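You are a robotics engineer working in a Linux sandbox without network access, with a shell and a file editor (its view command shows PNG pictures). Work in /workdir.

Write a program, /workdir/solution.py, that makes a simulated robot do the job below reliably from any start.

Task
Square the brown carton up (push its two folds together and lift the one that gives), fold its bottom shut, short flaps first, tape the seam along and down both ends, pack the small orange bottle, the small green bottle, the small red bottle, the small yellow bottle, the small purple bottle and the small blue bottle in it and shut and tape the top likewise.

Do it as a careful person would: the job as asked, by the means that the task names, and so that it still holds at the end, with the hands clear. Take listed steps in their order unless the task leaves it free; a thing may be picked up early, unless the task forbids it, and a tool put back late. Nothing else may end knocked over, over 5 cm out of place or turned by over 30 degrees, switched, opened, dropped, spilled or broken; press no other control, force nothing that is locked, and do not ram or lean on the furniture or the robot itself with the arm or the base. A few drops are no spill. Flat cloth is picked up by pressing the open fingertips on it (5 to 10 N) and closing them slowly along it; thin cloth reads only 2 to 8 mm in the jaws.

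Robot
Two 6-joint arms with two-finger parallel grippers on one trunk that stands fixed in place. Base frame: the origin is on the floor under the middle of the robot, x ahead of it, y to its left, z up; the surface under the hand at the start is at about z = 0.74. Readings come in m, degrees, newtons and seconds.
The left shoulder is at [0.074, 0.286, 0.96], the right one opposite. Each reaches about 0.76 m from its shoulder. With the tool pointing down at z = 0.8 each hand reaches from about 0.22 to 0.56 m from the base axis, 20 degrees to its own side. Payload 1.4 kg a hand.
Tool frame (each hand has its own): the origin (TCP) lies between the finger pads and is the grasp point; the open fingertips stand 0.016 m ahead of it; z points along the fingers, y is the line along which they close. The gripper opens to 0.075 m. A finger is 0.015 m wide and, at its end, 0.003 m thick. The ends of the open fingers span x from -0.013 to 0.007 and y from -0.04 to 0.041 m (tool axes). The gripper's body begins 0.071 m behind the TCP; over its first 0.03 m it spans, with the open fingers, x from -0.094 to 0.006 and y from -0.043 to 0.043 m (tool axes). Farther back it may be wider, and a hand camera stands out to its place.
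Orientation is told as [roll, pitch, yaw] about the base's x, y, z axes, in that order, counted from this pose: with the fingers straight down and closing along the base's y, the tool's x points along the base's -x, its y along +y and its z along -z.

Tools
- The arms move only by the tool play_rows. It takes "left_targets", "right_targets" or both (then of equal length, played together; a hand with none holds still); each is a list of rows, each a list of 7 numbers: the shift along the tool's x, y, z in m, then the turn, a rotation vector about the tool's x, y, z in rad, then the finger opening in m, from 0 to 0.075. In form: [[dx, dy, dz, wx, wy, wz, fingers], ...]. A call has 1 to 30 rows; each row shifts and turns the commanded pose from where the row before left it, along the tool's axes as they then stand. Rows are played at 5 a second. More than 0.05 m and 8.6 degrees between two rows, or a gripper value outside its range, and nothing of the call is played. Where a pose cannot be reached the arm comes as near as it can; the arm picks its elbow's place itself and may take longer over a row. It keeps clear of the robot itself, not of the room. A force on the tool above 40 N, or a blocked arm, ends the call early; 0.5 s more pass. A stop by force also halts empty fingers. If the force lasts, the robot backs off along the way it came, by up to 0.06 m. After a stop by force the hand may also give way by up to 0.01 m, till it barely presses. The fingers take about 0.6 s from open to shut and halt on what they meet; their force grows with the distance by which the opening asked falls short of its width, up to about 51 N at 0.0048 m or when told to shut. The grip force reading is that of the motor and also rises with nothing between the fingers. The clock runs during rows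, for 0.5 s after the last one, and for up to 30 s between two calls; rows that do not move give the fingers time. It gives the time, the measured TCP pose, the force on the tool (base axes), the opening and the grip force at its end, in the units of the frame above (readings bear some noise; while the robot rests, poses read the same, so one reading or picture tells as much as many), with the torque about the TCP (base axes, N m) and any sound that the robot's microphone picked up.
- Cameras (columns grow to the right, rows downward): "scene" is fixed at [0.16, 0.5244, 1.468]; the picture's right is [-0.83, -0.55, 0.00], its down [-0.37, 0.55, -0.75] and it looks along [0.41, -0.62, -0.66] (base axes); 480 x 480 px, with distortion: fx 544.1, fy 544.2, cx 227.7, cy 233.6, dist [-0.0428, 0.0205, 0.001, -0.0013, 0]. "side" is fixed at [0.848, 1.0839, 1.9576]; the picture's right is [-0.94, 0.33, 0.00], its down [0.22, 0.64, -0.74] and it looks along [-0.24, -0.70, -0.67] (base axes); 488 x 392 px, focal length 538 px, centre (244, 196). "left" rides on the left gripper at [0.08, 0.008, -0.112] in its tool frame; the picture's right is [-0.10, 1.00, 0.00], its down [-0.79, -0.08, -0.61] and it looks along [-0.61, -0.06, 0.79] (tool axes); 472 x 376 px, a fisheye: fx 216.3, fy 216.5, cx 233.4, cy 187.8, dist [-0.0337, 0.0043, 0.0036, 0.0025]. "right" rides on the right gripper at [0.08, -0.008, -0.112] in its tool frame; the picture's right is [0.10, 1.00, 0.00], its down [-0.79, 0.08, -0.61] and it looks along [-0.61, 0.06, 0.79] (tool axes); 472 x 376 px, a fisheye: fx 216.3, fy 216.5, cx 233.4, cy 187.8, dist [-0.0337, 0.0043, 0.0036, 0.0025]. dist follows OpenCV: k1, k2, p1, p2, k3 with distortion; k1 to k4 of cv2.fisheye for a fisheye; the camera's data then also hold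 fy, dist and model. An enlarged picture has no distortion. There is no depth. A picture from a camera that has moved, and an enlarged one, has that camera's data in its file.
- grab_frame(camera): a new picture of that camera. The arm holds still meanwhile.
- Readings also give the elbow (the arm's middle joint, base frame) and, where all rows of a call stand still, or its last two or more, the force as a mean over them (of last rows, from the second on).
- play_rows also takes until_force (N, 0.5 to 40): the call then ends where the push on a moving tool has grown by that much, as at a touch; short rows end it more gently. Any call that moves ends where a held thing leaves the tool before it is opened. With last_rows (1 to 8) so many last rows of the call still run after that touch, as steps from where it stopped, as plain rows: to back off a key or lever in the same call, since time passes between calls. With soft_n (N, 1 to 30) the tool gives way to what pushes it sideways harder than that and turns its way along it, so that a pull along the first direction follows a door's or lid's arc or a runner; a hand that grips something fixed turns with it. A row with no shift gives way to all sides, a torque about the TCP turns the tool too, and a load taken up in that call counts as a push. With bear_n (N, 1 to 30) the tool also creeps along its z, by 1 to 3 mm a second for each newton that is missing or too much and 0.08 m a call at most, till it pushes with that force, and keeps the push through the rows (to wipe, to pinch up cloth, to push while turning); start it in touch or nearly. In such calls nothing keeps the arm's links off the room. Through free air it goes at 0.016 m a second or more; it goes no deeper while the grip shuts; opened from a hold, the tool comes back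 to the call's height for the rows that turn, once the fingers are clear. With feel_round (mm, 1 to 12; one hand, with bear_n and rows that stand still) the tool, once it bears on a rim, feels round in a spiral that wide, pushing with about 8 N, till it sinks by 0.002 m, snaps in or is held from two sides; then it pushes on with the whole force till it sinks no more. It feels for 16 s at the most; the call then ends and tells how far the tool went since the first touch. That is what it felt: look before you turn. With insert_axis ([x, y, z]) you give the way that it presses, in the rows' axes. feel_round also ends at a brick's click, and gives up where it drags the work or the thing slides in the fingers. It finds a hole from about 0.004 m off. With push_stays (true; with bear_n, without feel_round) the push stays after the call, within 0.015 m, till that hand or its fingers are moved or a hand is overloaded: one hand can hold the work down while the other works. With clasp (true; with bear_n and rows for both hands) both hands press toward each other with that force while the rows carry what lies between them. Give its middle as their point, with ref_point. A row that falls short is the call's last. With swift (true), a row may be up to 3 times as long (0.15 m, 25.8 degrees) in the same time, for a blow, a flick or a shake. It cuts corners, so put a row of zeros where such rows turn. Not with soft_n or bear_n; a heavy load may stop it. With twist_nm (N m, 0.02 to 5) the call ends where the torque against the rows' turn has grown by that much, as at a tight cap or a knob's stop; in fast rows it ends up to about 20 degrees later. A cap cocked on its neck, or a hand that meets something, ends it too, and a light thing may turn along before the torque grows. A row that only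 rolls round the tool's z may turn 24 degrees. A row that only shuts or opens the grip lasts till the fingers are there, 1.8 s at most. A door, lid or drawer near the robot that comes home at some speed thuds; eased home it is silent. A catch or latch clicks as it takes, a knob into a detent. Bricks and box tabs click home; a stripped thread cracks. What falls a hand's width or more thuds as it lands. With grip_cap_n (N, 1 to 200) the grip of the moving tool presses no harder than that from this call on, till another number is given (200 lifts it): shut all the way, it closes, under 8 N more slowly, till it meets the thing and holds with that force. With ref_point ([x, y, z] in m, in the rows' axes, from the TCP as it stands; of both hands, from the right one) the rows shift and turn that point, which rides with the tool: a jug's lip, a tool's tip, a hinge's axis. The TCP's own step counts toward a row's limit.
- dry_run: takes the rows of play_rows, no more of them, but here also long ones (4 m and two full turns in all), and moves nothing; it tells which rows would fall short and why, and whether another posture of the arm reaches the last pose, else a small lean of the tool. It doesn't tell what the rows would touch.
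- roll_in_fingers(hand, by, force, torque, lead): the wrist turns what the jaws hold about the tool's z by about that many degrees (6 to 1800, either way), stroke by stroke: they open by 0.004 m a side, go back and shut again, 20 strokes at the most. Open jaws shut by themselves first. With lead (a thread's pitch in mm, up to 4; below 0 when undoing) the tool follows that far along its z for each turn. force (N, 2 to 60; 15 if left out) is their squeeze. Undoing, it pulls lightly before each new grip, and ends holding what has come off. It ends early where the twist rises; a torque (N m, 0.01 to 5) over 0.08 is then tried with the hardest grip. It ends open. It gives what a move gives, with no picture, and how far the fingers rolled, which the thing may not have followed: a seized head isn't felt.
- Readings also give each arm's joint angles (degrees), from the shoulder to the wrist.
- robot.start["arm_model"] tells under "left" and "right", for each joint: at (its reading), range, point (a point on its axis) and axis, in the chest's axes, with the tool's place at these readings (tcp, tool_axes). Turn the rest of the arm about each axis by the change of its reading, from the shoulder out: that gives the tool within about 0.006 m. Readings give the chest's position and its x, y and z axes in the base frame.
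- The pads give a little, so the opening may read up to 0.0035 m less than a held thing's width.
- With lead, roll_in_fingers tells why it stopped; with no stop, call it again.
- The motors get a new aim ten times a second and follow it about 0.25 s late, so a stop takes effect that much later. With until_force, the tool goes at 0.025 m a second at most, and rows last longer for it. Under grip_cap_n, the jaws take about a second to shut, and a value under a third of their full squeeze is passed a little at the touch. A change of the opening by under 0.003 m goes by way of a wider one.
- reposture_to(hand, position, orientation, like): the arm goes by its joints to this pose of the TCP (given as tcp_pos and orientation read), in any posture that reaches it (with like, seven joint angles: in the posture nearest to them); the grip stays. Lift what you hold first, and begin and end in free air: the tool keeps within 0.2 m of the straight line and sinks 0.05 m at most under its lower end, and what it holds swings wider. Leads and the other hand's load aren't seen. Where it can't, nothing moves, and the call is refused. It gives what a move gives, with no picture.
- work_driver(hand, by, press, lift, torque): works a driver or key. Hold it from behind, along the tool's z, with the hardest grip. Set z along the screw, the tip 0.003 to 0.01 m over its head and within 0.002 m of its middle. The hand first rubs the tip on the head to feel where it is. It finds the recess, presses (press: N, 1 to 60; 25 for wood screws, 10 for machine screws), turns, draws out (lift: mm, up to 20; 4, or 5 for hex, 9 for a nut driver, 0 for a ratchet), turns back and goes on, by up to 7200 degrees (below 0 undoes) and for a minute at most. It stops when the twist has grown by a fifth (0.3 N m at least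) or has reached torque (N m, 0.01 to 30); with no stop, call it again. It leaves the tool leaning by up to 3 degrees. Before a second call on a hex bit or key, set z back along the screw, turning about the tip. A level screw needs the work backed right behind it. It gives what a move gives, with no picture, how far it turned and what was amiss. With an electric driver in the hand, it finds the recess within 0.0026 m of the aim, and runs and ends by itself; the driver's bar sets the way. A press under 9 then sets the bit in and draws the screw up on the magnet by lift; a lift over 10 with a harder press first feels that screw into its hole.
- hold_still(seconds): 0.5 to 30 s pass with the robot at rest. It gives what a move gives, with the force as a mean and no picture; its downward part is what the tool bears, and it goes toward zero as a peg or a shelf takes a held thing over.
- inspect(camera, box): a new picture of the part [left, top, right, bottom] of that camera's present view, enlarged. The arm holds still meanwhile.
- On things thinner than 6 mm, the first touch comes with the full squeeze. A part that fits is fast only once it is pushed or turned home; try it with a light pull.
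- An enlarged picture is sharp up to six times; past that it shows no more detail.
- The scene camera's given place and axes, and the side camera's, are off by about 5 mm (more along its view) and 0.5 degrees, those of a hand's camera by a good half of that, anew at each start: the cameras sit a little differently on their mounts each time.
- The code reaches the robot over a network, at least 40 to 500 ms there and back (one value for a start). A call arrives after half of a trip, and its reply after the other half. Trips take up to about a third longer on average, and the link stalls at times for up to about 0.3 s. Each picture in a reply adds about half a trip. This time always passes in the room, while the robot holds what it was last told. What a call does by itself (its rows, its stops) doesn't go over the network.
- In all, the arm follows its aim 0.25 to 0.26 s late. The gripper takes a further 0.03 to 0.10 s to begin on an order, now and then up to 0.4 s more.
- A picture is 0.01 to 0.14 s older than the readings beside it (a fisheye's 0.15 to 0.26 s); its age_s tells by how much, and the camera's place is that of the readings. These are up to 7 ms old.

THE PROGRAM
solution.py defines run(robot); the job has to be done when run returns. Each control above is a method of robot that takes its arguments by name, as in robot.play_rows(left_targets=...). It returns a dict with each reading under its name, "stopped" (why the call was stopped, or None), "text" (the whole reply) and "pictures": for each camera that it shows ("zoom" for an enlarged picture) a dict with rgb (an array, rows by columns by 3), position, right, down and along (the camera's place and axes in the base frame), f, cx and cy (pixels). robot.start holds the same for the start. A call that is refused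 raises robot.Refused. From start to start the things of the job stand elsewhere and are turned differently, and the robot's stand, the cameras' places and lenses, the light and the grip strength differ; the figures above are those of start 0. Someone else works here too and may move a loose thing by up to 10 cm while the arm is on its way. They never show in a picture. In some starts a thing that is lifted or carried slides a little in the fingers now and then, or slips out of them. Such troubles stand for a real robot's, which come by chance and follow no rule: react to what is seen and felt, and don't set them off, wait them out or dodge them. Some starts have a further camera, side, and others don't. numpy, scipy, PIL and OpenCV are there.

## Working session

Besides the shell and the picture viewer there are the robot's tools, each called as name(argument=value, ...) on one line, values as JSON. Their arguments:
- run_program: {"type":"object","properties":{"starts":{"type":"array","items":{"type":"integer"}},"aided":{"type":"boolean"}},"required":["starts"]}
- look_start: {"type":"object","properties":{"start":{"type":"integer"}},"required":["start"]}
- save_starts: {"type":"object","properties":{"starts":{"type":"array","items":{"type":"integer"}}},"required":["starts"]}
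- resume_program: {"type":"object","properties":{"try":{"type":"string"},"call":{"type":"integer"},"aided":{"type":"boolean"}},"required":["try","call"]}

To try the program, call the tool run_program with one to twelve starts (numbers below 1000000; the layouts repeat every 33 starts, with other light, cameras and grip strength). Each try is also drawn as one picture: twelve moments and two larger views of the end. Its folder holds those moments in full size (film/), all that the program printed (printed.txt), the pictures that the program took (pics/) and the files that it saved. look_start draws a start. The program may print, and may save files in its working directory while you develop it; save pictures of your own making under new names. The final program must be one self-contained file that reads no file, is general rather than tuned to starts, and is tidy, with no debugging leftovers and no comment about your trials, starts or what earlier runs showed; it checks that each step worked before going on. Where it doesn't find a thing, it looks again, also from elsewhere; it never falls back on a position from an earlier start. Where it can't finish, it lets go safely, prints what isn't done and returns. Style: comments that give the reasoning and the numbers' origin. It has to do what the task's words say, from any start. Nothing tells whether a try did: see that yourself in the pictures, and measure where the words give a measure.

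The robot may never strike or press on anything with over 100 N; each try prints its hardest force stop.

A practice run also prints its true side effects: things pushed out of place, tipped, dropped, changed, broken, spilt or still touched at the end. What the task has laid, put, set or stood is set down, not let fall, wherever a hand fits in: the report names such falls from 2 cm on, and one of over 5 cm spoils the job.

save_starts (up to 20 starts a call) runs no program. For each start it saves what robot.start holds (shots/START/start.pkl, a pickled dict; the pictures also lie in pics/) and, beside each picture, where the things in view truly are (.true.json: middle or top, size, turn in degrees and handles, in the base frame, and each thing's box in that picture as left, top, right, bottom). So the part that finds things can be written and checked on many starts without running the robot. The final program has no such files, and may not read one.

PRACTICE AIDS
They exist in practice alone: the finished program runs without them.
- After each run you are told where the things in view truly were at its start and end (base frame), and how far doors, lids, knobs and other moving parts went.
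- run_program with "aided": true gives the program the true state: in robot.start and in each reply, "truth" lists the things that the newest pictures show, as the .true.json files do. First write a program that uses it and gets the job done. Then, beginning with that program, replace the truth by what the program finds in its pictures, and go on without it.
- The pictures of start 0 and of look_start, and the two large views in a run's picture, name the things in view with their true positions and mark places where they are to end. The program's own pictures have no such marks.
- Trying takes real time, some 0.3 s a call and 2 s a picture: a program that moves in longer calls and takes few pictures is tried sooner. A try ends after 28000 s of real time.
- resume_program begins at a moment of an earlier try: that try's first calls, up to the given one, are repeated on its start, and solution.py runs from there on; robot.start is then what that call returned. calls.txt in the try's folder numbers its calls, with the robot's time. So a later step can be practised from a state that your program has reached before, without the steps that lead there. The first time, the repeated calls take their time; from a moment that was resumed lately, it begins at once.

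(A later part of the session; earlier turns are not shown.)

```bash
cd /workdir; cat src/base.py
```

```text
import numpy as np
import cv2
from scipy.optimize import linear_sum_assignment
from scipy.spatial.transform import Rotation

TABLE = 0.74
HANDS = ("left", "right")
SIDE = {"left": 1.0, "right": -1.0}
OPEN = 0.075
X, Y, Z = np.eye(3)
DOWN = np.diag([-1.0, 1.0, -1.0])


def vec(*a):
    return np.array(a, float)


def unit(v):
    v = np.asarray(v, float)
    return v / np.linalg.norm(v)


def rot(axis, deg):
    return Rotation.from_rotvec(unit(axis) * np.radians(deg)).as_matrix()


def pose(p, R=None):
    T = np.eye(4)
    T[:3, 3] = p
    if R is not None:
        T[:3, :3] = R
    return T


def inv(T):
    return pose(-T[:3, :3].T @ T[:3, 3], T[:3, :3].T)


def apply(T, P):
    return np.asarray(P, float) @ T[:3, :3].T + T[:3, 3]


def shifted(T, d):
    return pose(T[:3, 3] + d, T[:3, :3])


def turned(T, point, axis, deg):
    R = rot(axis, deg)
    return pose(point + R @ (T[:3, 3] - point), R @ T[:3, :3])


def axes(z, x=None, y=None):
    z = unit(z)
    if y is None:
        y = unit(np.cross(z, x))
        return np.column_stack([np.cross(y, z), y, z])
    x = unit(np.cross(y, z))
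    return np.column_stack([x, np.cross(z, x), z])


def rotvec(R):
    return Rotation.from_matrix(R).as_rotvec()


def blend(A, B, s):
    w = rotvec(A[:3, :3].T @ B[:3, :3])
    return pose((1 - s) * A[:3, 3] + s * B[:3, 3], A[:3, :3] @ Rotation.from_rotvec(s * w).as_matrix())


def gap(A, B):
    return np.linalg.norm(A[:3, 3] - B[:3, 3]), np.degrees(np.linalg.norm(rotvec(A[:3, :3].T @ B[:3, :3])))


def wrap(deg):
    return (deg + 180.0) % 360.0 - 180.0


def level(v):
    return v * vec(1, 1, 0)


def yaw_of(T):
    return atan2d(T[1, 0], T[0, 0])


def cosd(a):
    return np.cos(np.radians(a))


def sind(a):
    return np.sin(np.radians(a))


def atan2d(a, b):
    return np.degrees(np.arctan2(a, b))


# Arm lengths, from the joint points in robot.start["arm_model"].
UPPER, FORE, WRIST, FORE_BEND = 0.264, 0.2523, 0.074, 13.76
WRIST_TO_TCP = vec(0.044, 0.0, 0.1665)
LIMITS = np.array([[-148, 173], [-88, 118], [16, 175], [-88, 88], [2, 178], [-118, 118]], float)
TIP = vec(0.0, 0.0, 0.016)


def ik(hand, T):
    s = SIDE[hand]
    R = T[:3, :3]
    w = T[:3, 3] - R @ WRIST_TO_TCP - vec(0.06, 0.3 * s, 0.96)
    az = atan2d(w[1], w[0])
    out, nrm = vec(cosd(az), sind(az), 0), vec(-sind(az), cosd(az), 0)
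    z = R[:, 2]
    elev = atan2d(z[2], z @ out)
    if elev > 90:
        elev -= 360
    side = np.degrees(np.arcsin(np.clip(z @ nrm, -1, 1)))
    r, h = w @ out - 0.02 - WRIST * cosd(elev), w[2] - WRIST * sind(elev)
    c = (r * r + h * h - UPPER ** 2 - FORE ** 2) / (2 * UPPER * FORE)
    bend = np.degrees(np.arccos(np.clip(c, -1, 1)))
    up = atan2d(h, r) + atan2d(FORE * sind(bend), UPPER + FORE * cosd(bend))
    j2, j3 = 90 - up, bend + FORE_BEND
    x0 = sind(elev) * out - cosd(elev) * Z
    roll = atan2d(np.cross(x0, R[:, 0]) @ z, x0 @ R[:, 0])
    return vec(-s * az, j2, j3 - 300 * max(c - 1, 0), 90 - j2 - j3 - elev, 90 + s * side, -s * roll)


def fk(hand, q, points=False):
    s = SIDE[hand]
    az = -s * q[0]
    out, nrm = vec(cosd(az), sind(az), 0), vec(-sind(az), cosd(az), 0)
    def way(e):
        return cosd(e) * out + sind(e) * Z
    elev = 90 - q[1] - q[2] - q[3]
    sh = vec(0.06, 0.3 * s, 0.96) + 0.02 * out
    el = sh + UPPER * way(90 - q[1])
    wr = el + FORE * way(90 + FORE_BEND - q[1] - q[2])
    w = wr + WRIST * way(elev)
    side = s * (q[4] - 90)
    z = cosd(side) * way(elev) + sind(side) * nrm
    x0 = way(elev - 90)
    x = cosd(q[5]) * x0 - s * sind(q[5]) * np.cross(z, x0)
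    R = np.column_stack([x, np.cross(z, x), z])
    T = pose(w + R @ WRIST_TO_TCP, R)
    return (T, np.array([sh, el, wr, w])) if points else T


def margin(hand, T):
    """How many degrees the joints are from their limits. A wrist near the shoulder's axis counts as a limit too."""
    q, aside = ik(hand, T), np.hypot(*(apply(T, -WRIST_TO_TCP)[:2] - (0.06, 0.3 * SIDE[hand])))
    bend = q[2] - LIMITS[2, 0]
    return min((q - LIMITS[:, 0]).min(), (LIMITS[:, 1] - q).min(), 400 * (aside - 0.12), max(bend, 0) ** 2 / 45)


def body(hand, T, opening=0.0, held=()):
    """Balls (centres, radii) that cover the hand and the arm."""
    balls = [(-0.044, 0, z, 0.031) for z in (-0.11, -0.14, -0.17)] + [(0.08, 0.008 * SIDE[hand], -0.112, 0.016)]
    balls += [(x, 0, -0.122, 0.008) for x in (0.02, 0.05)]
    for s in (-1, 1):
        for x, z, r in ((0.0, 0.012, 0.004), (-0.005, -0.01, 0.008), (-0.007, -0.04, 0.012), (-0.03, -0.035, 0.011), (-0.06, -0.058, 0.012)):
            balls.append((x, s * (opening / 2 + 0.5 * r), z, r))
        balls += [(x, s * (0.045 - opening / 4), -0.085, 0.016) for x in (-0.01, -0.044, -0.078)]
    balls = np.array([*balls, *held])
    shoulder, elbow, wrist, centre = fk(hand, ik(hand, T), True)[1]
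    across = unit(np.cross(shoulder - vec(0.06, 0.3 * SIDE[hand], 0.96), Z))
    knee = elbow + 0.06 * rot(across, 90 - FORE_BEND) @ unit(wrist - elbow)
    motor = centre + 0.066 * np.cross(across, unit(centre - wrist))
    arm = np.vstack([np.linspace(wrist, motor, 3)[1:], np.linspace(wrist, knee, 6), np.linspace(elbow, shoulder, 5)[:3]])
    return np.vstack([apply(T, balls[:, :3]), arm]), np.r_[balls[:, 3], 0.036, 0.036, np.linspace(0.036, 0.07, 6), np.full(3, 0.06)]


def tool(back, left, yaw):
    """The tool's axes when it is turned by yaw and its wrist then leans back (to the robot) and to the left."""
    return Rotation.from_rotvec(np.radians([-left, -back, 0])).as_matrix() @ rot(Z, yaw) @ DOWN


def bearing(hand, p):
    return atan2d(p[1] - 0.3 * SIDE[hand], p[0] - 0.06)


def reaching(hand, p, lean, turn=0.0):
    """The tool's axes when it leans from p toward its own shoulder, which gives it the longest reach."""
    return rot(Z, bearing(hand, p) + turn) @ tool(lean, 0, 0)


# The table, the plate that the arms stand on, the mast between them, and the side on which the table stands against a wall.
FIXED = [(pose(vec(0.7, 0, TABLE - 0.1)), vec(0.5, 1, 0.1)), (pose(vec(0, 0, 0.88)), vec(0.145, 0.45, 0.03)),
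         (pose(vec(0, 0, 1.3)), vec(0.06, 0.06, 0.5)), (pose(vec(0.5, -0.7, 1)), vec(1, 0.2, 1))]


def room(balls, solids):
    """The least distance between balls and boxes (pose, half sizes)."""
    least = 1.0
    for T, half in solids:
        d = np.abs(apply(inv(T), balls[0])) - half
        least = min(least, (np.linalg.norm(np.maximum(d, 0), axis=1) + np.minimum(d.max(1), 0) - balls[1]).min())
    return least


def apart(a, b):
    return (np.linalg.norm(a[0][:, None] - b[0], axis=2) - a[1][:, None] - b[1]).min()


def at(p, R, ref=TIP):
    """The tool pose that has the tool's point ref at p."""
    return pose(np.asarray(p, float) - R @ ref, R)


def project(cam, P):
    d = np.asarray(P, float) - cam["position"]
    x, y, z = d @ cam["right"], d @ cam["down"], d @ cam["along"]
    if cam.get("model") == "fisheye":
        r = np.maximum(np.hypot(x, y), 1e-9)
        t, k = np.arctan2(r, z), cam["dist"]
        s = t * (1 + k[0] * t ** 2 + k[1] * t ** 4 + k[2] * t ** 6 + k[3] * t ** 8) / r
        a, b = x * s, y * s
    else:
        z = np.maximum(z, 1e-3)
        a, b = x / z, y / z
        if cam.get("model") == "radial":
            k1, k2, p1, p2, k3 = cam["dist"]
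            r2 = a * a + b * b
            s = 1 + k1 * r2 + k2 * r2 ** 2 + k3 * r2 ** 3
            a, b = a * s + 2 * p1 * a * b + p2 * (r2 + 2 * a * a), b * s + p1 * (r2 + 2 * b * b) + 2 * p2 * a * b
    return np.stack([cam["f"] * a + cam["cx"], cam.get("fy", cam["f"]) * b + cam["cy"]], -1)


# Joint stiffness (N m / rad) and the lag that friction causes (degrees), from command against reading.
STIFF = vec(80, 80, 80, 10, 10, 10)
LAG = vec(0.37, 1.05, 0.95, 1.15, 0.9, 0.7)
CREEP = vec(6, 10, 8, 3, 4, 2.5)
STRIDE = vec(4.5, 4, 5, 7, 7, 7.5)
NONE = np.zeros(3)


def jacobian(hand, q, ref=TIP):
    T, (shoulder, elbow, wrist, centre) = fk(hand, q, True)
    s, p = SIDE[hand], apply(T, ref)
    across = vec(sind(s * q[0]), cosd(q[0]), 0)
    turns = np.array([-s * Z, across, across, across, s * np.cross(unit(centre - wrist), across), -s * T[:3, 2]])
    return np.cross(turns, p - np.array([vec(0.06, 0.3 * s, 0), shoulder, elbow, wrist, centre, centre])).T


class Trouble(Exception):
    """A step did not work."""


class Arms:
    def __init__(self, robot):
        self.robot = robot
        self.last = robot.start if "left_tcp_pos" in robot.start else robot.hold_still(seconds=0.5)
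        self.cmd, self.goal, self.push, self.lead, self.trim = {}, {}, {}, {}, {}
        self.grip = {h: OPEN if self.width(h) > 0.07 else 0.0 for h in HANDS}
        self.things, self.heard = list, ""
        self.sag = {h: np.zeros(6) for h in HANDS}
        self.off = {h: np.zeros(6) for h in HANDS}
        self.load = {h: (0.0, NONE) for h in HANDS}
        self.point = {h: TIP for h in HANDS}
        self.held = {h: np.zeros((0, 4)) for h in HANDS}
        self.rebase(*HANDS)

    def rebase(self, *hands):
        for h in hands:
            self.cmd[h], self.goal[h] = self.reading(h), self.read(h)
            self.push[h], self.trim[h], self.lead[h] = NONE, NONE, np.zeros(6)

    def reading(self, hand):
        return pose(self.last[hand + "_tcp_pos"], Rotation.from_euler("xyz", self.last[hand + "_orientation"], degrees=True).as_matrix() @ DOWN)

    def read(self, hand):
        return fk(hand, ik(hand, self.reading(hand)) + self.off[hand])

    def correct(self, hand, off):
        """Takes a new estimate of how far the joints truly are from their readings; the arm stays where it is."""
        self.goal[hand] = fk(hand, ik(hand, self.goal[hand]) + off - self.off[hand])
        self.off[hand] = off

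    def tip(self, hand):
        return apply(self.read(hand), self.point[hand])

    def miss(self, hand):
        return apply(self.goal[hand], self.point[hand]) - self.tip(hand)

    def width(self, hand):
        return self.last[hand + "_grip_width"]

    def force(self, hand):
        return np.array(self.last.get(hand + "_mean force", self.last[hand + "_ft_force"]))

    def command(self, hand, T, push):
        q = ik(hand, T)
        step = q - ik(hand, self.goal[hand])
        if np.abs(step).max() > 1e-6:
            self.lead[hand] = np.clip(step / 0.2 * CREEP, -LAG, LAG)
        self.goal[hand], self.push[hand] = T, push
        weight, middle = self.load[hand]
        torque = jacobian(hand, q, self.point[hand]).T @ push + jacobian(hand, q, middle)[2] * weight
        aim, ahead = ik(hand, shifted(T, self.trim[hand])) - self.off[hand], self.lead[hand] + self.sag[hand] + np.degrees(torque / STIFF)
        # A tool that stays 20 degrees behind its command is taken for blocked.
        twist = gap(fk(hand, aim), fk(hand, aim + ahead))[1]
        self.twist = max(getattr(self, "twist", 0), twist)  # DBG
        return fk(hand, np.clip(aim + ahead * 17 / max(twist, 17), *LIMITS.T))

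    def parted(self, aims, least):
        """The aims, moved apart to this gap, and the gap that they have."""
        for _ in range(4):
            (a, ra), (b, rb) = (body(h, aims.get(h, self.cmd[h]), self.grip[h]) for h in HANDS)
            lack = least + ra[:, None] + rb - np.linalg.norm(a[:, None] - b, axis=2)
            i, j = np.unravel_index(lack.argmax(), lack.shape)
            if lack[i, j] < 0.001:
                break
            self.parting = max(getattr(self, "parting", 0), lack[i, j])  # DBG
            aims = {h: shifted(T, SIDE[h] * unit(a[i] - b[j]) * lack[i, j] / len(aims)) for h, T in aims.items()}
        return aims, least - lack[i, j]

    def rows(self, steps, least):
        """The rows for as many steps as fit into one call, the commands at their end, the steps left, and the arms' least gap."""
        rows, cmd, nearest = {h + "_targets": [] for h in steps[0][0]}, dict(self.cmd), 1.0
        for i, (aims, openings) in enumerate(steps):
            aims, between = self.parted(aims, least)
            parts, nearest = 1 + int(max((gap(cmd[h], aims[h]) / vec(0.049, 8.5)).max() for h in aims)), min(nearest, between)
            if parts + max(map(len, rows.values())) > 30:
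                return rows, cmd, steps[i:], nearest
            for h in aims:
                for T in [blend(cmd[h], aims[h], (k + 1) / parts) for k in range(parts)]:
                    D, cmd[h] = inv(cmd[h]) @ T, T
                    rows[h + "_targets"].append([float(a) for a in (*D[:3, 3], *rotvec(D[:3, :3]), openings[h])])
        return rows, cmd, [], nearest

    def eased(self, hand, path):
        """Draws a long last row out, so that the arm does not swing past its end and stick there."""
        before, (T, opening, push) = path[-2][0] if len(path) > 1 else self.goal[hand], path[-1]
        step = np.abs(ik(hand, T) - ik(hand, before)).max()
        shares = (0.5, 0.78, 0.92, 1) if step > 2.5 else (0.55, 0.85, 1) if step > 0.8 else (1,)
        return path[:-1] + [(blend(before, T, s), opening, push) for s in shares]

    def play(self, paths, again=False):
        """paths: {hand: [(pose, opening, push), ...]}, one entry a row."""
        paths, steps, least = {h: self.eased(h, p) for h, p in paths.items()}, [], 0.004
        for h, p in paths.items():  # DBG
            T = min((r[0] for r in p), key=lambda T: margin(h, T))  # DBG
            if margin(h, T) < -1: print("   limit", h, ik(h, T).round())  # DBG
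        for i in range(max(map(len, paths.values()))):
            row = {h: path[min(i, len(path) - 1)] for h, path in paths.items()}
            self.grip.update({h: opening for h, (_, opening, _) in row.items()})
            steps.append(({h: self.command(h, T, push) for h, (T, _, push) in row.items()}, dict(self.grip)))
        if self.twist > 17: print('   twist', self.robot.n + 1, round(self.twist)); self.twist = 0  # DBG
        while steps:
            rows, cmd, later, nearest = self.rows(steps, least)
            # The robot keeps the commanded poses apart, though a hand that presses never gets to its own.
            if nearest < 0.035 and least < 0.05 and "other arm" in self.robot.dry_run(**rows)["text"]:
                least = max(least, nearest) + 0.007
                continue
            if getattr(self, 'parting', 0): print('   parted', self.robot.n + 1, round(self.parting * 1000), round(least * 1000)); self.parting = 0  # DBG
            self.last, self.cmd, steps = self.robot.play_rows(**rows), cmd, later
            self.heard += " ".join(line for line in self.last["text"].split("\n") if "heard" in line)
            stop = self.last["stopped"]
            if stop or "out of reach" in self.last["text"]: print("!!", self.robot.n, (stop or "")[:120], [l[:6] + l[50:] for l in self.last["text"].split("\n") if "reach" in l])  # DBG
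            if stop:
                # A stop takes the push off both hands. One that presses lags so far that it may be taken for blocked.
                if "blocked" in stop and not again and any(self.push[h].any() for h in paths):
                    self.cmd = {h: self.reading(h) for h in HANDS}
                    return self.play({h: [(self.goal[h], self.grip[h], s * self.push[h]) for s in (0.4, 0.7, 1)] for h in HANDS}, True)
                self.rebase(*HANDS)
                raise Trouble(stop.split("): ")[-1].split(";")[0])
            if "out of reach" in self.last["text"]:
                pushes = dict(self.push)
                self.rebase(*paths)
                self.cmd.update({h: self.command(h, self.goal[h], pushes[h]) for h in paths})
                raise Trouble("a pose was out of reach")

    def path(self, hand, goals=None, grip=None, push=NONE, speed=0.15, spin=40.0):
        T, poses, F = self.goal[hand], [], pose(self.point[hand])
        for G in [T] if goals is None else [goals] if isinstance(goals, np.ndarray) else goals:
            d, a = gap(T, G)
            n = 1 + int(max(d / (0.2 * speed), a / (0.2 * spin), 0 if poses else np.linalg.norm(push - self.push[hand]) / 3))
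            poses += [blend(T @ F, G @ F, (i + 1) / n) @ inv(F) for i in range(n)]
            T = G
        pushes = np.linspace(self.push[hand], push, len(poses) + 1)[1:]
        return [(T, self.grip[hand] if grip is None else grip, f) for T, f in zip(poses, pushes)]

    def freedom(self, hand, opening):
        """A function that tells how far a pose is from the things, from the other arm and from the joints' limits."""
        other = HANDS[hand == "left"]
        # A hand that presses is commanded well beyond its true place, and the robot guards the commanded place too.
        arm = [np.concatenate(both) for both in zip(*(body(other, T[other], self.grip[other], self.held[other]) for T in (self.goal, self.cmd)))]
        things = self.things()

        def free(T):
            balls = body(hand, T, opening, self.held[hand])
            return vec(room(balls, things), room(balls, FIXED), apart(balls, arm) - 0.01, margin(hand, T) / 250)

        return free

    def travel(self, hand, G, grip=None):
        """Goes to G through free air, by a short detour that keeps clear of the things and the other arm."""
        S, self.trim[hand] = self.goal[hand], NONE
        self.grip[hand] = min(self.grip[hand], OPEN if grip is None else grip)
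        free = self.freedom(hand, self.grip[hand])
        ends, chance = [(T, free(T) - 0.003) for T in (S, G)], np.random.default_rng(0)
        first, last = ik(hand, S), ik(hand, G)

        def way(via):
            stops = [first, *via, last]
            return [fk(hand, q) for a, b in zip(stops, stops[1:]) for q in np.linspace(a, b, int(1.99 + np.abs((a - b) / STRIDE).max()))[1:]] or [G]

        def cost(via, bound):
            length, lack = np.linalg.norm(np.diff([first, *via, last], axis=0) / STRIDE, axis=1).sum(), 0.0
            for T in sorted(way(via), key=lambda T: chance.random()):
                # Close to the two ends no more room is asked for than they have themselves.
                lack = max(lack, (np.min([f + 0.25 * gap(T, E)[0] for E, f in ends], axis=0).clip(max=0.025) - free(T)).max())
                if length + 5000 * lack > bound:
                    break
            return length + 5000 * lack, lack, via

        def exits(T):
            ways = [ik(hand, shifted(T, d)) for d in (NONE, -0.06 * T[:3, 2], 0.06 * Z, 0.13 * Z, 0.1 * Z - 0.06 * T[:3, 2])]
            return [(q, q - vec(outward, 0, 0, 0, 0, 0)) for outward in (0, 25, 50) for q in ways]

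        best = (1e9,)
        for via in [p + q[::-1] for p in exits(S) for q in exits(G)]:
            best = min(best, cost(np.array(via), best[0]), key=lambda c: c[0])
        for n in range(600):
            if best[1] < n * 1e-5:
                break
            best = min(best, cost(best[2] + chance.normal(size=6) * STRIDE * chance.choice((0.5, 1.5, 4)) * chance.choice(2, (4, 1)), best[0]), key=lambda c: c[0])
        if best[1] > 0.004: print("   tight travel", hand, round(best[1] * 1000), [(f * 1000).round() for _, f in ends])  # DBG
        rows = [(T, self.grip[hand], NONE) for T in way(best[2])]
        self.play({hand: rows if grip is None else self.eased(hand, rows) + [(G, grip, NONE)]})
        self.learn(hand)

    def move(self, hand, goals=None, **how):
        return self.play({hand: self.path(hand, goals, **how)})

    def both(self, left, right, pushes=(NONE, NONE), grips=(None, None), **how):
        return self.play({h: self.path(h, G, g, f, **how) for h, G, g, f in zip(HANDS, (left, right), grips, pushes)})

    def follow(self, paths, *steered, normal=NONE):
        """Plays the paths, then adds to the steered hands' aim what they have stayed short of it, except along normal."""
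        self.play(paths)
        for h in steered:
            trim = self.trim[h] + 0.7 * self.miss(h)
            self.trim[h] = np.clip(trim - (trim @ normal) * normal, -0.025, 0.025)

    def fingers(self, hand, opening):
        self.play({hand: [(self.goal[hand], opening, self.push[hand])]})
        return self.width(hand)

    def ease_off(self, *hands):
        """Takes the push off where the hand is: a fingertip that is lifted while it still sticks drags the carton along."""
        for h in hands:
            self.goal[h], self.trim[h] = shifted(self.goal[h], -self.miss(h)), NONE
        self.play({h: self.path(h) for h in hands})

    def carry(self, hand, balls=np.zeros((0, 4)), point=TIP, weight=0.0, middle=NONE):
        """Notes what the hand holds (nothing, if nothing is given), in the tool's axes."""
        self.held[hand], self.point[hand], self.load[hand] = balls, point, (weight, middle)

    def learn(self, hand):
        """After a move through free air: what the joints have stayed off their goal is their sag in this posture."""
        e = ik(hand, self.goal[hand]) - ik(hand, self.read(hand))
        self.sag[hand] = np.clip(self.sag[hand] + 0.7 * e, -3, 3)
        return e

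    def settle(self, hand, within=0.002):
        for _ in range(3):
            e = self.learn(hand)
            if np.linalg.norm(self.miss(hand)) < within:
                return
            self.lead[hand] = np.where(np.abs(e) > 0.15 * vec(1, 1, 1, 2, 2, 4), np.sign(e) * LAG, 0.5 * self.lead[hand])
            self.fingers(hand, self.grip[hand])
```

```bash
cd /workdir; cat src/see.py
```

```text
# The carton: half the inner length and width, the walls' height, the flaps' depth and the card's thickness.
LONG, WIDE, HIGH, FLAP, CARD = 0.08, 0.055, 0.125, 0.055, 0.0035
# The moments (N m) at which a flap's crease yields, from the push that folds it. Let go, a flap springs back by nearly half.
SHORT_CREASE, LONG_CREASE = 0.19, 0.27
# The upper flaps of the standing carton, by their place in Sight.angles, and the way that each one's wall faces.
NEAR, FAR, RIGHT, LEFT = 1, 2, 3, 4
OUT = {NEAR: X, FAR: -X, RIGHT: Y, LEFT: -Y}


def panels(square=90.0, upper=(0, 0, 0, 0), lower=(0, 0, 0, 0)):
    """The carton's 12 panels as (pose, half sizes), seen from the middle of its upper rim.

    x runs along the seam. square is the angle between the walls; the flaps go in the order +x, -x, +y, -y.
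    """
    across, out = vec(cosd(square), sind(square), 0), []
    for k, (middle, along) in enumerate(((LONG * X, across), (-LONG * X, -across), (WIDE * across, -X), (-WIDE * across, X))):
        half, drop = (WIDE, CARD) if k < 2 else (LONG, 0.0)
        wall = pose(middle - HIGH / 2 * Z, axes(Z, x=along))
        out.append((wall @ pose(-CARD / 2 * Y), vec(half, CARD / 2, HIGH / 2 - drop)))
        for s, fold in ((1, upper[k]), (-1, lower[k])):
            hinge = wall @ pose(s * (HIGH / 2 - drop) * Z, rot(X, -s * fold))
            out.append((hinge @ pose(vec(0, -CARD / 2, s * FLAP / 2)), vec(half - CARD, CARD / 2, FLAP / 2)))
    return out


def placed(T, solids):
    return [(T @ S, half) for S, half in solids]


def ramp(a, low, high):
    return np.clip((a - low) / (high - low), 0, 1)


def sample(image, q):
    q = (q - 0.5).astype(np.float32)
    return cv2.remap(image, q[..., 0], q[..., 1], cv2.INTER_LINEAR)


def grid(xs, ys, zs):
    return np.stack(np.meshgrid(xs, ys, zs, indexing="ij"), -1).reshape(-1, 3)


def ring(radius, z=0.0, n=12):
    return np.array([(radius * cosd(a), radius * sind(a), z) for a in np.arange(n) * 360 / n])


def tinted(cam, hue, spread, least):
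    """How surely each pixel has this hue, with at least so much colour."""
    return ramp(np.abs(wrap(cam["hue"] - hue)), spread + 8, spread) * ramp(cam["colour"], 0.6 * least, 1.4 * least)


def sorted_out(cam):
    """Adds to a picture what its pixels show. Colours are log ratios to the grey table, which undoes cast and exposure."""
    r, g, b = np.log(cv2.GaussianBlur(cam["rgb"].astype(np.float32), (0, 0), 0.7) + 3).transpose(2, 0, 1)
    values = np.dstack([r - g, g - b, g])
    table = sample(values, project(cam, grid(np.arange(0.3, 0.62, 0.01), np.arange(-0.45, 0.45, 0.01), TABLE))[None])[0]
    grey = [v[(np.hypot(v[:, 0], v[:, 1] - 0.08) < 0.18) & (v[:, 2] > np.log(70))] for v in (table, values[::5, ::5].reshape(-1, 3))]
    red, yellow, light = (values - np.median(grey[len(grey[0]) < 100], axis=0)).transpose(2, 0, 1)
    cam = dict(cam, light=light, hue=atan2d(yellow, red), colour=np.hypot(red, yellow))
    dark = cv2.morphologyEx(np.uint8((light < -0.7) & (red + yellow < 0.2)), cv2.MORPH_OPEN, np.ones((5, 5)))
    return dict(cam, card=tinted(cam, 55, 12, 0.2) * ramp(light, -1.8, -1.5), tape=tinted(cam, 55, 12, 0.55), blue=tinted(cam, -140, 25, 0.3),
                clear=np.float32(1 - cv2.dilate(dark, np.ones((5, 5)), borderValue=1)))


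def on_level(cam, pixel, z):
    """The point at height z that a pixel shows, or None if it is far off the table."""
    P = grid(np.arange(0, 1, 0.03), np.arange(-0.9, 0.9, 0.03), z)
    p = P[np.linalg.norm(project(cam, P) - pixel, axis=1).argmin()]
    for _ in range(3):
        q = project(cam, [p, p + 0.001 * X, p + 0.001 * Y])
        p = p + np.r_[0.001 * np.linalg.lstsq((q[1:] - q[0]).T, pixel - q[0], rcond=None)[0], 0].clip(-0.03, 0.03)
    return p if np.linalg.norm(project(cam, p) - pixel) < 1 else None


def match(cam, marks, low, high):
    """The level pose, with (x, y, yaw) between low and high, in which the marks (image, points, weight) score best."""
    chance = np.random.default_rng(0)
    tried = chance.uniform(low, high, (12000, 3))
    for spread in (0.015, 0.01, 0.007, 0.004, 0.002, 0.001, 0.0):
        x, y, c, s = tried[:, :1], tried[:, 1:2], cosd(tried[:, 2:]), sind(tried[:, 2:])
        shares = [sample(cam[image], project(cam, np.stack([x + c * P[:, 0] - s * P[:, 1], y + s * P[:, 0] + c * P[:, 1], 0 * x + P[:, 2]], -1))).mean(1)
                  for image, P, _ in marks]
        score = np.array([weight for *_, weight in marks]) @ shares
        tried = np.repeat(tried[np.argsort(-score)[:150]], 12, axis=0)
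        tried += chance.normal(size=tried.shape) * vec(1, 1, 800) * spread * (np.arange(len(tried)) % 12 > 0)[:, None]
    return pose(vec(*tried[0, :2], 0), rot(Z, tried[0, 2])), score.max()


def table_edge(cam):
    """The x of the table's near edge: the farthest line across the picture at which the plain grey ends."""
    xs, ys = np.arange(0.16, 0.47, 0.002), np.arange(-0.45, 0.55, 0.005)
    q = project(cam, grid(xs, ys, TABLE)).reshape(len(xs), len(ys), 2)
    light, colour, clear = (cv2.blur(sample(cam[k], q), (5, 1)) for k in ("light", "colour", "clear"))
    grey = (colour[8:] < 0.1) & (np.abs(light[8:]) < 0.4) & (np.minimum(clear[8:], clear[:-8]) > 0.9) & (colour[:-8] < 0.25)
    step = ramp(np.abs(light[6:-2] - light[2:-6]) + np.abs(colour[6:-2] - colour[2:-6]), 0.04, 0.1)
    score = (step * grey).sum(1) / (grey.sum(1) + 15)
    return xs[4:-4][score > 0.75 * score.max()][-1] - 0.003


# The bottles: their height and radius, their black caps' height and radius, and the hues of what they hold.
TALL, ROUND, CAP_TALL, CAP_ROUND = 0.107, 0.021, 0.015, 0.016
HUES = {"orange": 55, "green": 125, "red": 5, "yellow": 89, "purple": -75, "blue": -120}


def bottles_in(cam):
    """The upright bottles in a picture, as (cap's middle, how much nearer its size makes it seem, share of each hue)."""
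    dark = cv2.morphologyEx(np.uint8((cam["light"] < -1.0) & (cam["colour"] < 0.35)), cv2.MORPH_OPEN, np.ones((3, 3)))
    count, _, sizes, middles = cv2.connectedComponentsWithStats(cv2.morphologyEx(dark, cv2.MORPH_CLOSE, np.ones((3, 3))))
    shades, found = [tinted(cam, hue, 14, 0.3) + 0.5 * tinted(cam, hue, 28, 0.3) for hue in HUES.values()], []
    for area, middle in zip(sizes[1:, 4], middles[1:] + 0.5):
        p = on_level(cam, middle, TABLE + TALL - CAP_TALL / 2) if area > 30 else None
        if p is None:
            continue
        outline = project(cam, p + np.vstack([ring(CAP_ROUND, s * CAP_TALL / 2, 24) for s in (-1, 1)]))
        size = np.sqrt(area / cv2.contourArea(cv2.convexHull(np.float32(outline))))
        below = project(cam, p + grid((-0.01, 0, 0.01), (-0.01, 0, 0.01), np.linspace(-0.07, -0.025, 6)))[None]
        shares = np.array([sample(shade, below).mean() for shade in shades])
        inside, around = (np.median(sample(cam["light"], (middle + k * (outline - middle))[None])) for k in (0.5, 1.5))
        if 0.78 < size < 1.18 and shares.max() > 0.25 and around > inside + 0.45:
            found.append((p, size, shares))
    return found


# The tape gun as it lies on its side, seen from its middle: x runs from the handle to the roller, z up.
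GUN_HEIGHT, ROLL, ROLLER = 0.029, vec(0.037, 0.009, 0), vec(0.142, -0.051, 0)


def gun_in(cam):
    """The gun's pose in a picture, by its blue hub in the brown roll and its blue handle; None if it does not show."""
    along = np.linspace(-0.151, -0.028, 8)
    marks = [("blue", ROLL + np.vstack([ring(0.033, 0.025), ring(0.015, 0.025, 6)]), 0.2),
             ("tape", ROLL + np.vstack([ring(0.043, 0.025), ring(0.051, 0.025), ring(0.051, 0.01)]), 0.45),
             ("blue", grid(along, (-0.026, -0.01), (-0.012, 0.012)), 0.45), ("blue", grid(along, (-0.04, 0.004), 0), -0.3)]
    marks = [(image, P + (TABLE + GUN_HEIGHT) * Z, weight) for image, P, weight in marks]
    G, score = match(cam, [(image, P - ROLL, weight) for image, P, weight in marks], (0.22, 0.05, -60), (0.8, 0.6, 120))
    return G @ pose((TABLE + GUN_HEIGHT) * Z - ROLL) if score > 0.6 else None


def first_hit(eye, P, solids):
    """For the rays from eye through P: how far they go, and which solid they meet."""
    rays = (P - eye) / np.linalg.norm(P - eye, axis=1, keepdims=True)
    depth = np.full((len(solids), len(P)), 9.0)
    for d, (T, half) in zip(depth, solids):
        ends = (np.array([-half, half])[:, None] - apply(inv(T), eye)) / (rays @ T[:3, :3] + 1e-12)
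        near, far = ends.min(0).max(1), ends.max(0).min(1)
        d[(near < far) & (near > 0)] = near[(near < far) & (near > 0)]
    return depth.min(0), depth.argmin(0)


# Points along the edges of a panel's two faces, in shares of its half sizes, and the edges' directions.
EDGES = np.array([(s, face, end, 1, 0, 0) for s in np.linspace(-0.9, 0.9, 10) for face in (-1, 1) for end in (-1, 1)] +
                 [(end, face, s, 0, 0, 1) for s in np.linspace(-0.85, 0.85, 7) for face in (-1, 1) for end in (-1, 1)])


def edge_points(solids):
    return np.vstack([apply(T, EDGES[:, :3] * half) for T, half in solids])


def edge_offsets(cam, solids, reach):
    """Looks for the solids' edges in a picture: which points show, their normals, how far off they lie, how surely."""
    P, eye = edge_points(solids), cam["position"]
    far = np.linalg.norm(P - eye, axis=1)
    aside = np.cross(P - eye, np.vstack([EDGES[:, 3:] @ T[:3, :3].T for T, _ in solids]))
    aside *= (1.5 * far / cam["f"] / (np.linalg.norm(aside, axis=1) + 1e-9))[:, None]
    (da, a), (db, b) = first_hit(eye, P - aside, solids), first_hit(eye, P + aside, solids)
    facing = np.array([T[:3, 1] for T, _ in solids])
    outline = (db > 8) * 1.0 - (da > 8)
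    inner = (np.maximum(da, db) < 8) & (a != b) & ((np.abs(da - db) > 0.03) | (np.abs((facing[a] * facing[b]).sum(1)) < 0.8))
    shown = np.flatnonzero(((outline != 0) | inner & (reach < 3)) & (first_hit(eye, P, solids)[0] > far - 0.001))
    q, outline = project(cam, P[shown]), outline[shown, None]
    normal = project(cam, (P + aside)[shown]) - q
    normal /= np.linalg.norm(normal, axis=1, keepdims=True) + 1e-9
    steps = np.arange(-2.5 * reach, 2.5 * reach + 0.1, 0.5)

    def across(image, shift):
        return sample(cam[image], q[:, None] + (steps[:, None] + shift) * normal[:, None])

    edge = np.where(outline, ramp(outline * (across("card", -1.2) - across("card", 1.2)), 0.2, 0.8),
                    0.5 * ramp(np.abs(across("light", -1) - across("light", 1)), 0.08, 0.4))
    edge = edge ** 2 * across("clear", 0) * np.exp(-0.5 * (steps / reach) ** 2)
    total = edge.sum(1)
    seen = (outline[:, 0] != 0) & (across("clear", 0).min(1) > 0.5)
    return shown, normal, edge @ steps / (total + 1e-9), total / (total + 0.7), seen


CAMERAS = ("scene",) + HANDS


def nudged(T, e):
    """T, shifted by e[:3] (cm) and turned about its own origin by e[3:] (degrees)."""
    return pose(T[:3, 3] + e[:3] / 100, Rotation.from_rotvec(np.radians(e[3:6])).as_matrix() @ T[:3, :3])


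def bottle_solid(cap):
    return pose(vec(*cap[:2], TABLE + TALL / 2)), vec(ROUND, ROUND, TALL / 2)


def gun_solids(G):
    return placed(G, [(pose(vec(0.065, 0, 0)), vec(0.09, 0.063, GUN_HEIGHT)), (pose(vec(-0.09, -0.018, 0)), vec(0.064, 0.011, 0.016))])


# The rim of the flat carton's bottom end, seen from the middle of the wall that it lies on. Its layers gape by 2 degrees.
FLAT = pose(vec(WIDE, -HIGH / 2, 0.0055), rot(X, 90))


class Sight:
    """Keeps track of the things on the table, and of how far the three cameras are from where they are said to be."""

    def __init__(self, arms):
        self.arms, arms.things = arms, self.things
        self.edge, self.gun, self.gun_home, self.bottles, self.packed = None, None, None, {}, []
        self.rim, self.angles = None, np.zeros(9)
        self.scene_off = np.zeros(6)
        self.doubt = np.diag(np.r_[np.full(6, 0.6), np.full(12, 1.5)] ** 2)

    def solids(self, change=np.zeros(15)):
        a = self.angles + change[6:]
        return placed(nudged(self.rim, change), panels(a[0], a[1:5], a[5:]))

    def things(self):
        """All that stands in an arm's way. The instruction card leans back from 0.4 m behind the table's edge."""
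        card = [] if self.edge is None else [(pose(vec(self.edge + 0.45, 0, TABLE + 0.11), rot(Y, 20)), vec(0.01, 0.22, 0.125))]
        return (card + [bottle_solid(p) for p in self.bottles.values()] + ([] if self.gun is None else gun_solids(self.gun)) +
                ([] if self.rim is None else self.solids()))

    def corrected(self, name, cam, change=np.zeros(6)):
        if name in HANDS:
            q = ik(name, self.arms.read(name))
            M = fk(name, q + change) @ inv(fk(name, q - self.arms.off[name]))
        else:
            M = nudged(pose(cam["position"]), self.scene_off + change) @ pose(-np.asarray(cam["position"]))
        return dict(cam, position=apply(M, cam["position"]), **{k: M[:3, :3] @ cam[k] for k in ("right", "down", "along")})

    def picture(self, name):
        """A new picture, in which what the arms hide is marked as not clear."""
        cam = sorted_out(self.arms.robot.grab_frame(camera=name)["pictures"][name])
        for hand in set(HANDS) - {name}:
            for p, r in zip(*body(hand, self.arms.read(hand))):
                depth = (p - cam["position"]) @ cam["along"]
                if r > 0.035 and depth > 0.08:
                    cv2.circle(cam["clear"], project(cam, p).clip(-9999, 9999).astype(int), int(0.036 * cam["f"] / np.linalg.norm(p - cam["position"])), 0, -1)
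        return cam

    def view(self, name):
        return self.corrected(name, self.picture(name))

    def seat(self):
        low = min(T[2, 3] - np.abs(T[2, :3]) @ half for T, half in self.solids())
        self.rim = shifted(self.rim, (TABLE - low) * Z)

    def find(self, cam):
        """Moves the carton, in its present shape, to where it best covers the card in a picture."""
        P = edge_points(self.solids())[::7]
        middle = (P.min(0) + P.max(0)) / 2
        marks = [("card", middle * Z + size * (P - middle), weight) for size, weight in ((0.93, 1), (1.2, -0.5))]
        self.rim = match(cam, marks, (self.edge, -0.3, -90), (self.edge + 0.38, 0.4, 90))[0] @ shifted(self.rim, -level(middle))

    def fit(self, views, prior):
        """Fits the carton's edges and the cameras' errors to pictures: the share of its outline found, the changes, their weights."""
        x = np.zeros(33)
        for reach in (14, 10, 7, 5, 3.5, 2.5, 1.8, 1.3):
            solids = self.solids(x[:15])
            P = edge_points(solids)
            moved = [edge_points(self.solids(x[:15] + 0.05 * k)) for k in np.eye(15)]
            H, g, good = prior.copy(), -prior @ x, []
            for name, view in views.items():
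                own = slice(15 + 6 * CAMERAS.index(name), 21 + 6 * CAMERAS.index(name))
                cam = self.corrected(name, view, x[own])
                i, normal, offset, weight, seen = edge_offsets(cam, solids, reach)
                q, J = project(cam, P[i]), np.zeros((33, len(i)))
                J[:15] = [((project(cam, M[i]) - q) * normal).sum(1) / 0.05 for M in moved]
                J[own] = [((project(self.corrected(name, view, x[own] + 0.05 * k), P[i]) - q) * normal).sum(1) / 0.05 for k in np.eye(6)]
                good.append((weight[seen] > 0.4).sum() / (seen.sum() + 5))
                weight = weight / (1 + reach) ** 2
                H, g = H + J * weight @ J.T, g + J * weight @ offset
            x = x + np.linalg.solve(H, g)
        return max(good), x, H, self.rim

    def look(self, *names, shift=1.5, turn=6.0, angles=(4, 4, 4, 4, 4), lift=0.0):
        """Fits the carton to new pictures. The numbers say how far it may be from the last estimate (cm, degrees)."""
        if not lift:
            self.seat()
        if MOCK and self.rim is not None and (self.gun is not None or self.bottles or self.packed): self.arms.robot.n += len(names); return {}  # DBG
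        views = {n: self.picture(n) for n in names}
        prior = np.diag(np.r_[shift, shift, lift, 5 * lift, 5 * lift, turn, angles, np.zeros(22)] ** 2 + 1e-6)
        # An arm's error changes with its posture and with the play in its joints.
        drift = np.r_[np.zeros(6), np.tile(vec(0.3, 0.3, 0.3, 0.8, 0.8, 0.8), 2)] * np.repeat([n in names for n in CAMERAS], 6)
        prior[15:, 15:] = self.doubt + np.diag(drift ** 2)
        prior, before = np.linalg.inv(prior), self.rim
        best = self.fit(views, prior)
        for name in names:
            if best[0] < 0.6:
                self.rim = before
                self.find(self.corrected(name, views[name]))
                other = self.fit(views, prior)
                print("   refind", name, round(best[0], 2), round(other[0], 2))  # DBG
                best = other if other[0] > best[0] + 0.1 else best
        share, x, H, self.rim = best
        if share < 0.3:
            report(self, views, share)  # DBG
            raise Trouble("the carton is not to be seen as it should be")
        self.rim, self.angles = nudged(self.rim, x), self.angles + x[6:15]
        self.scene_off, self.doubt = self.scene_off + x[15:21], np.linalg.inv(H)[15:, 15:]
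        for h, change in zip(HANDS, x[21:].reshape(2, 6)):
            self.arms.correct(h, self.arms.off[h] + change)
        report(self, views, share)  # DBG
        return {name: self.corrected(name, view) for name, view in views.items()}
```

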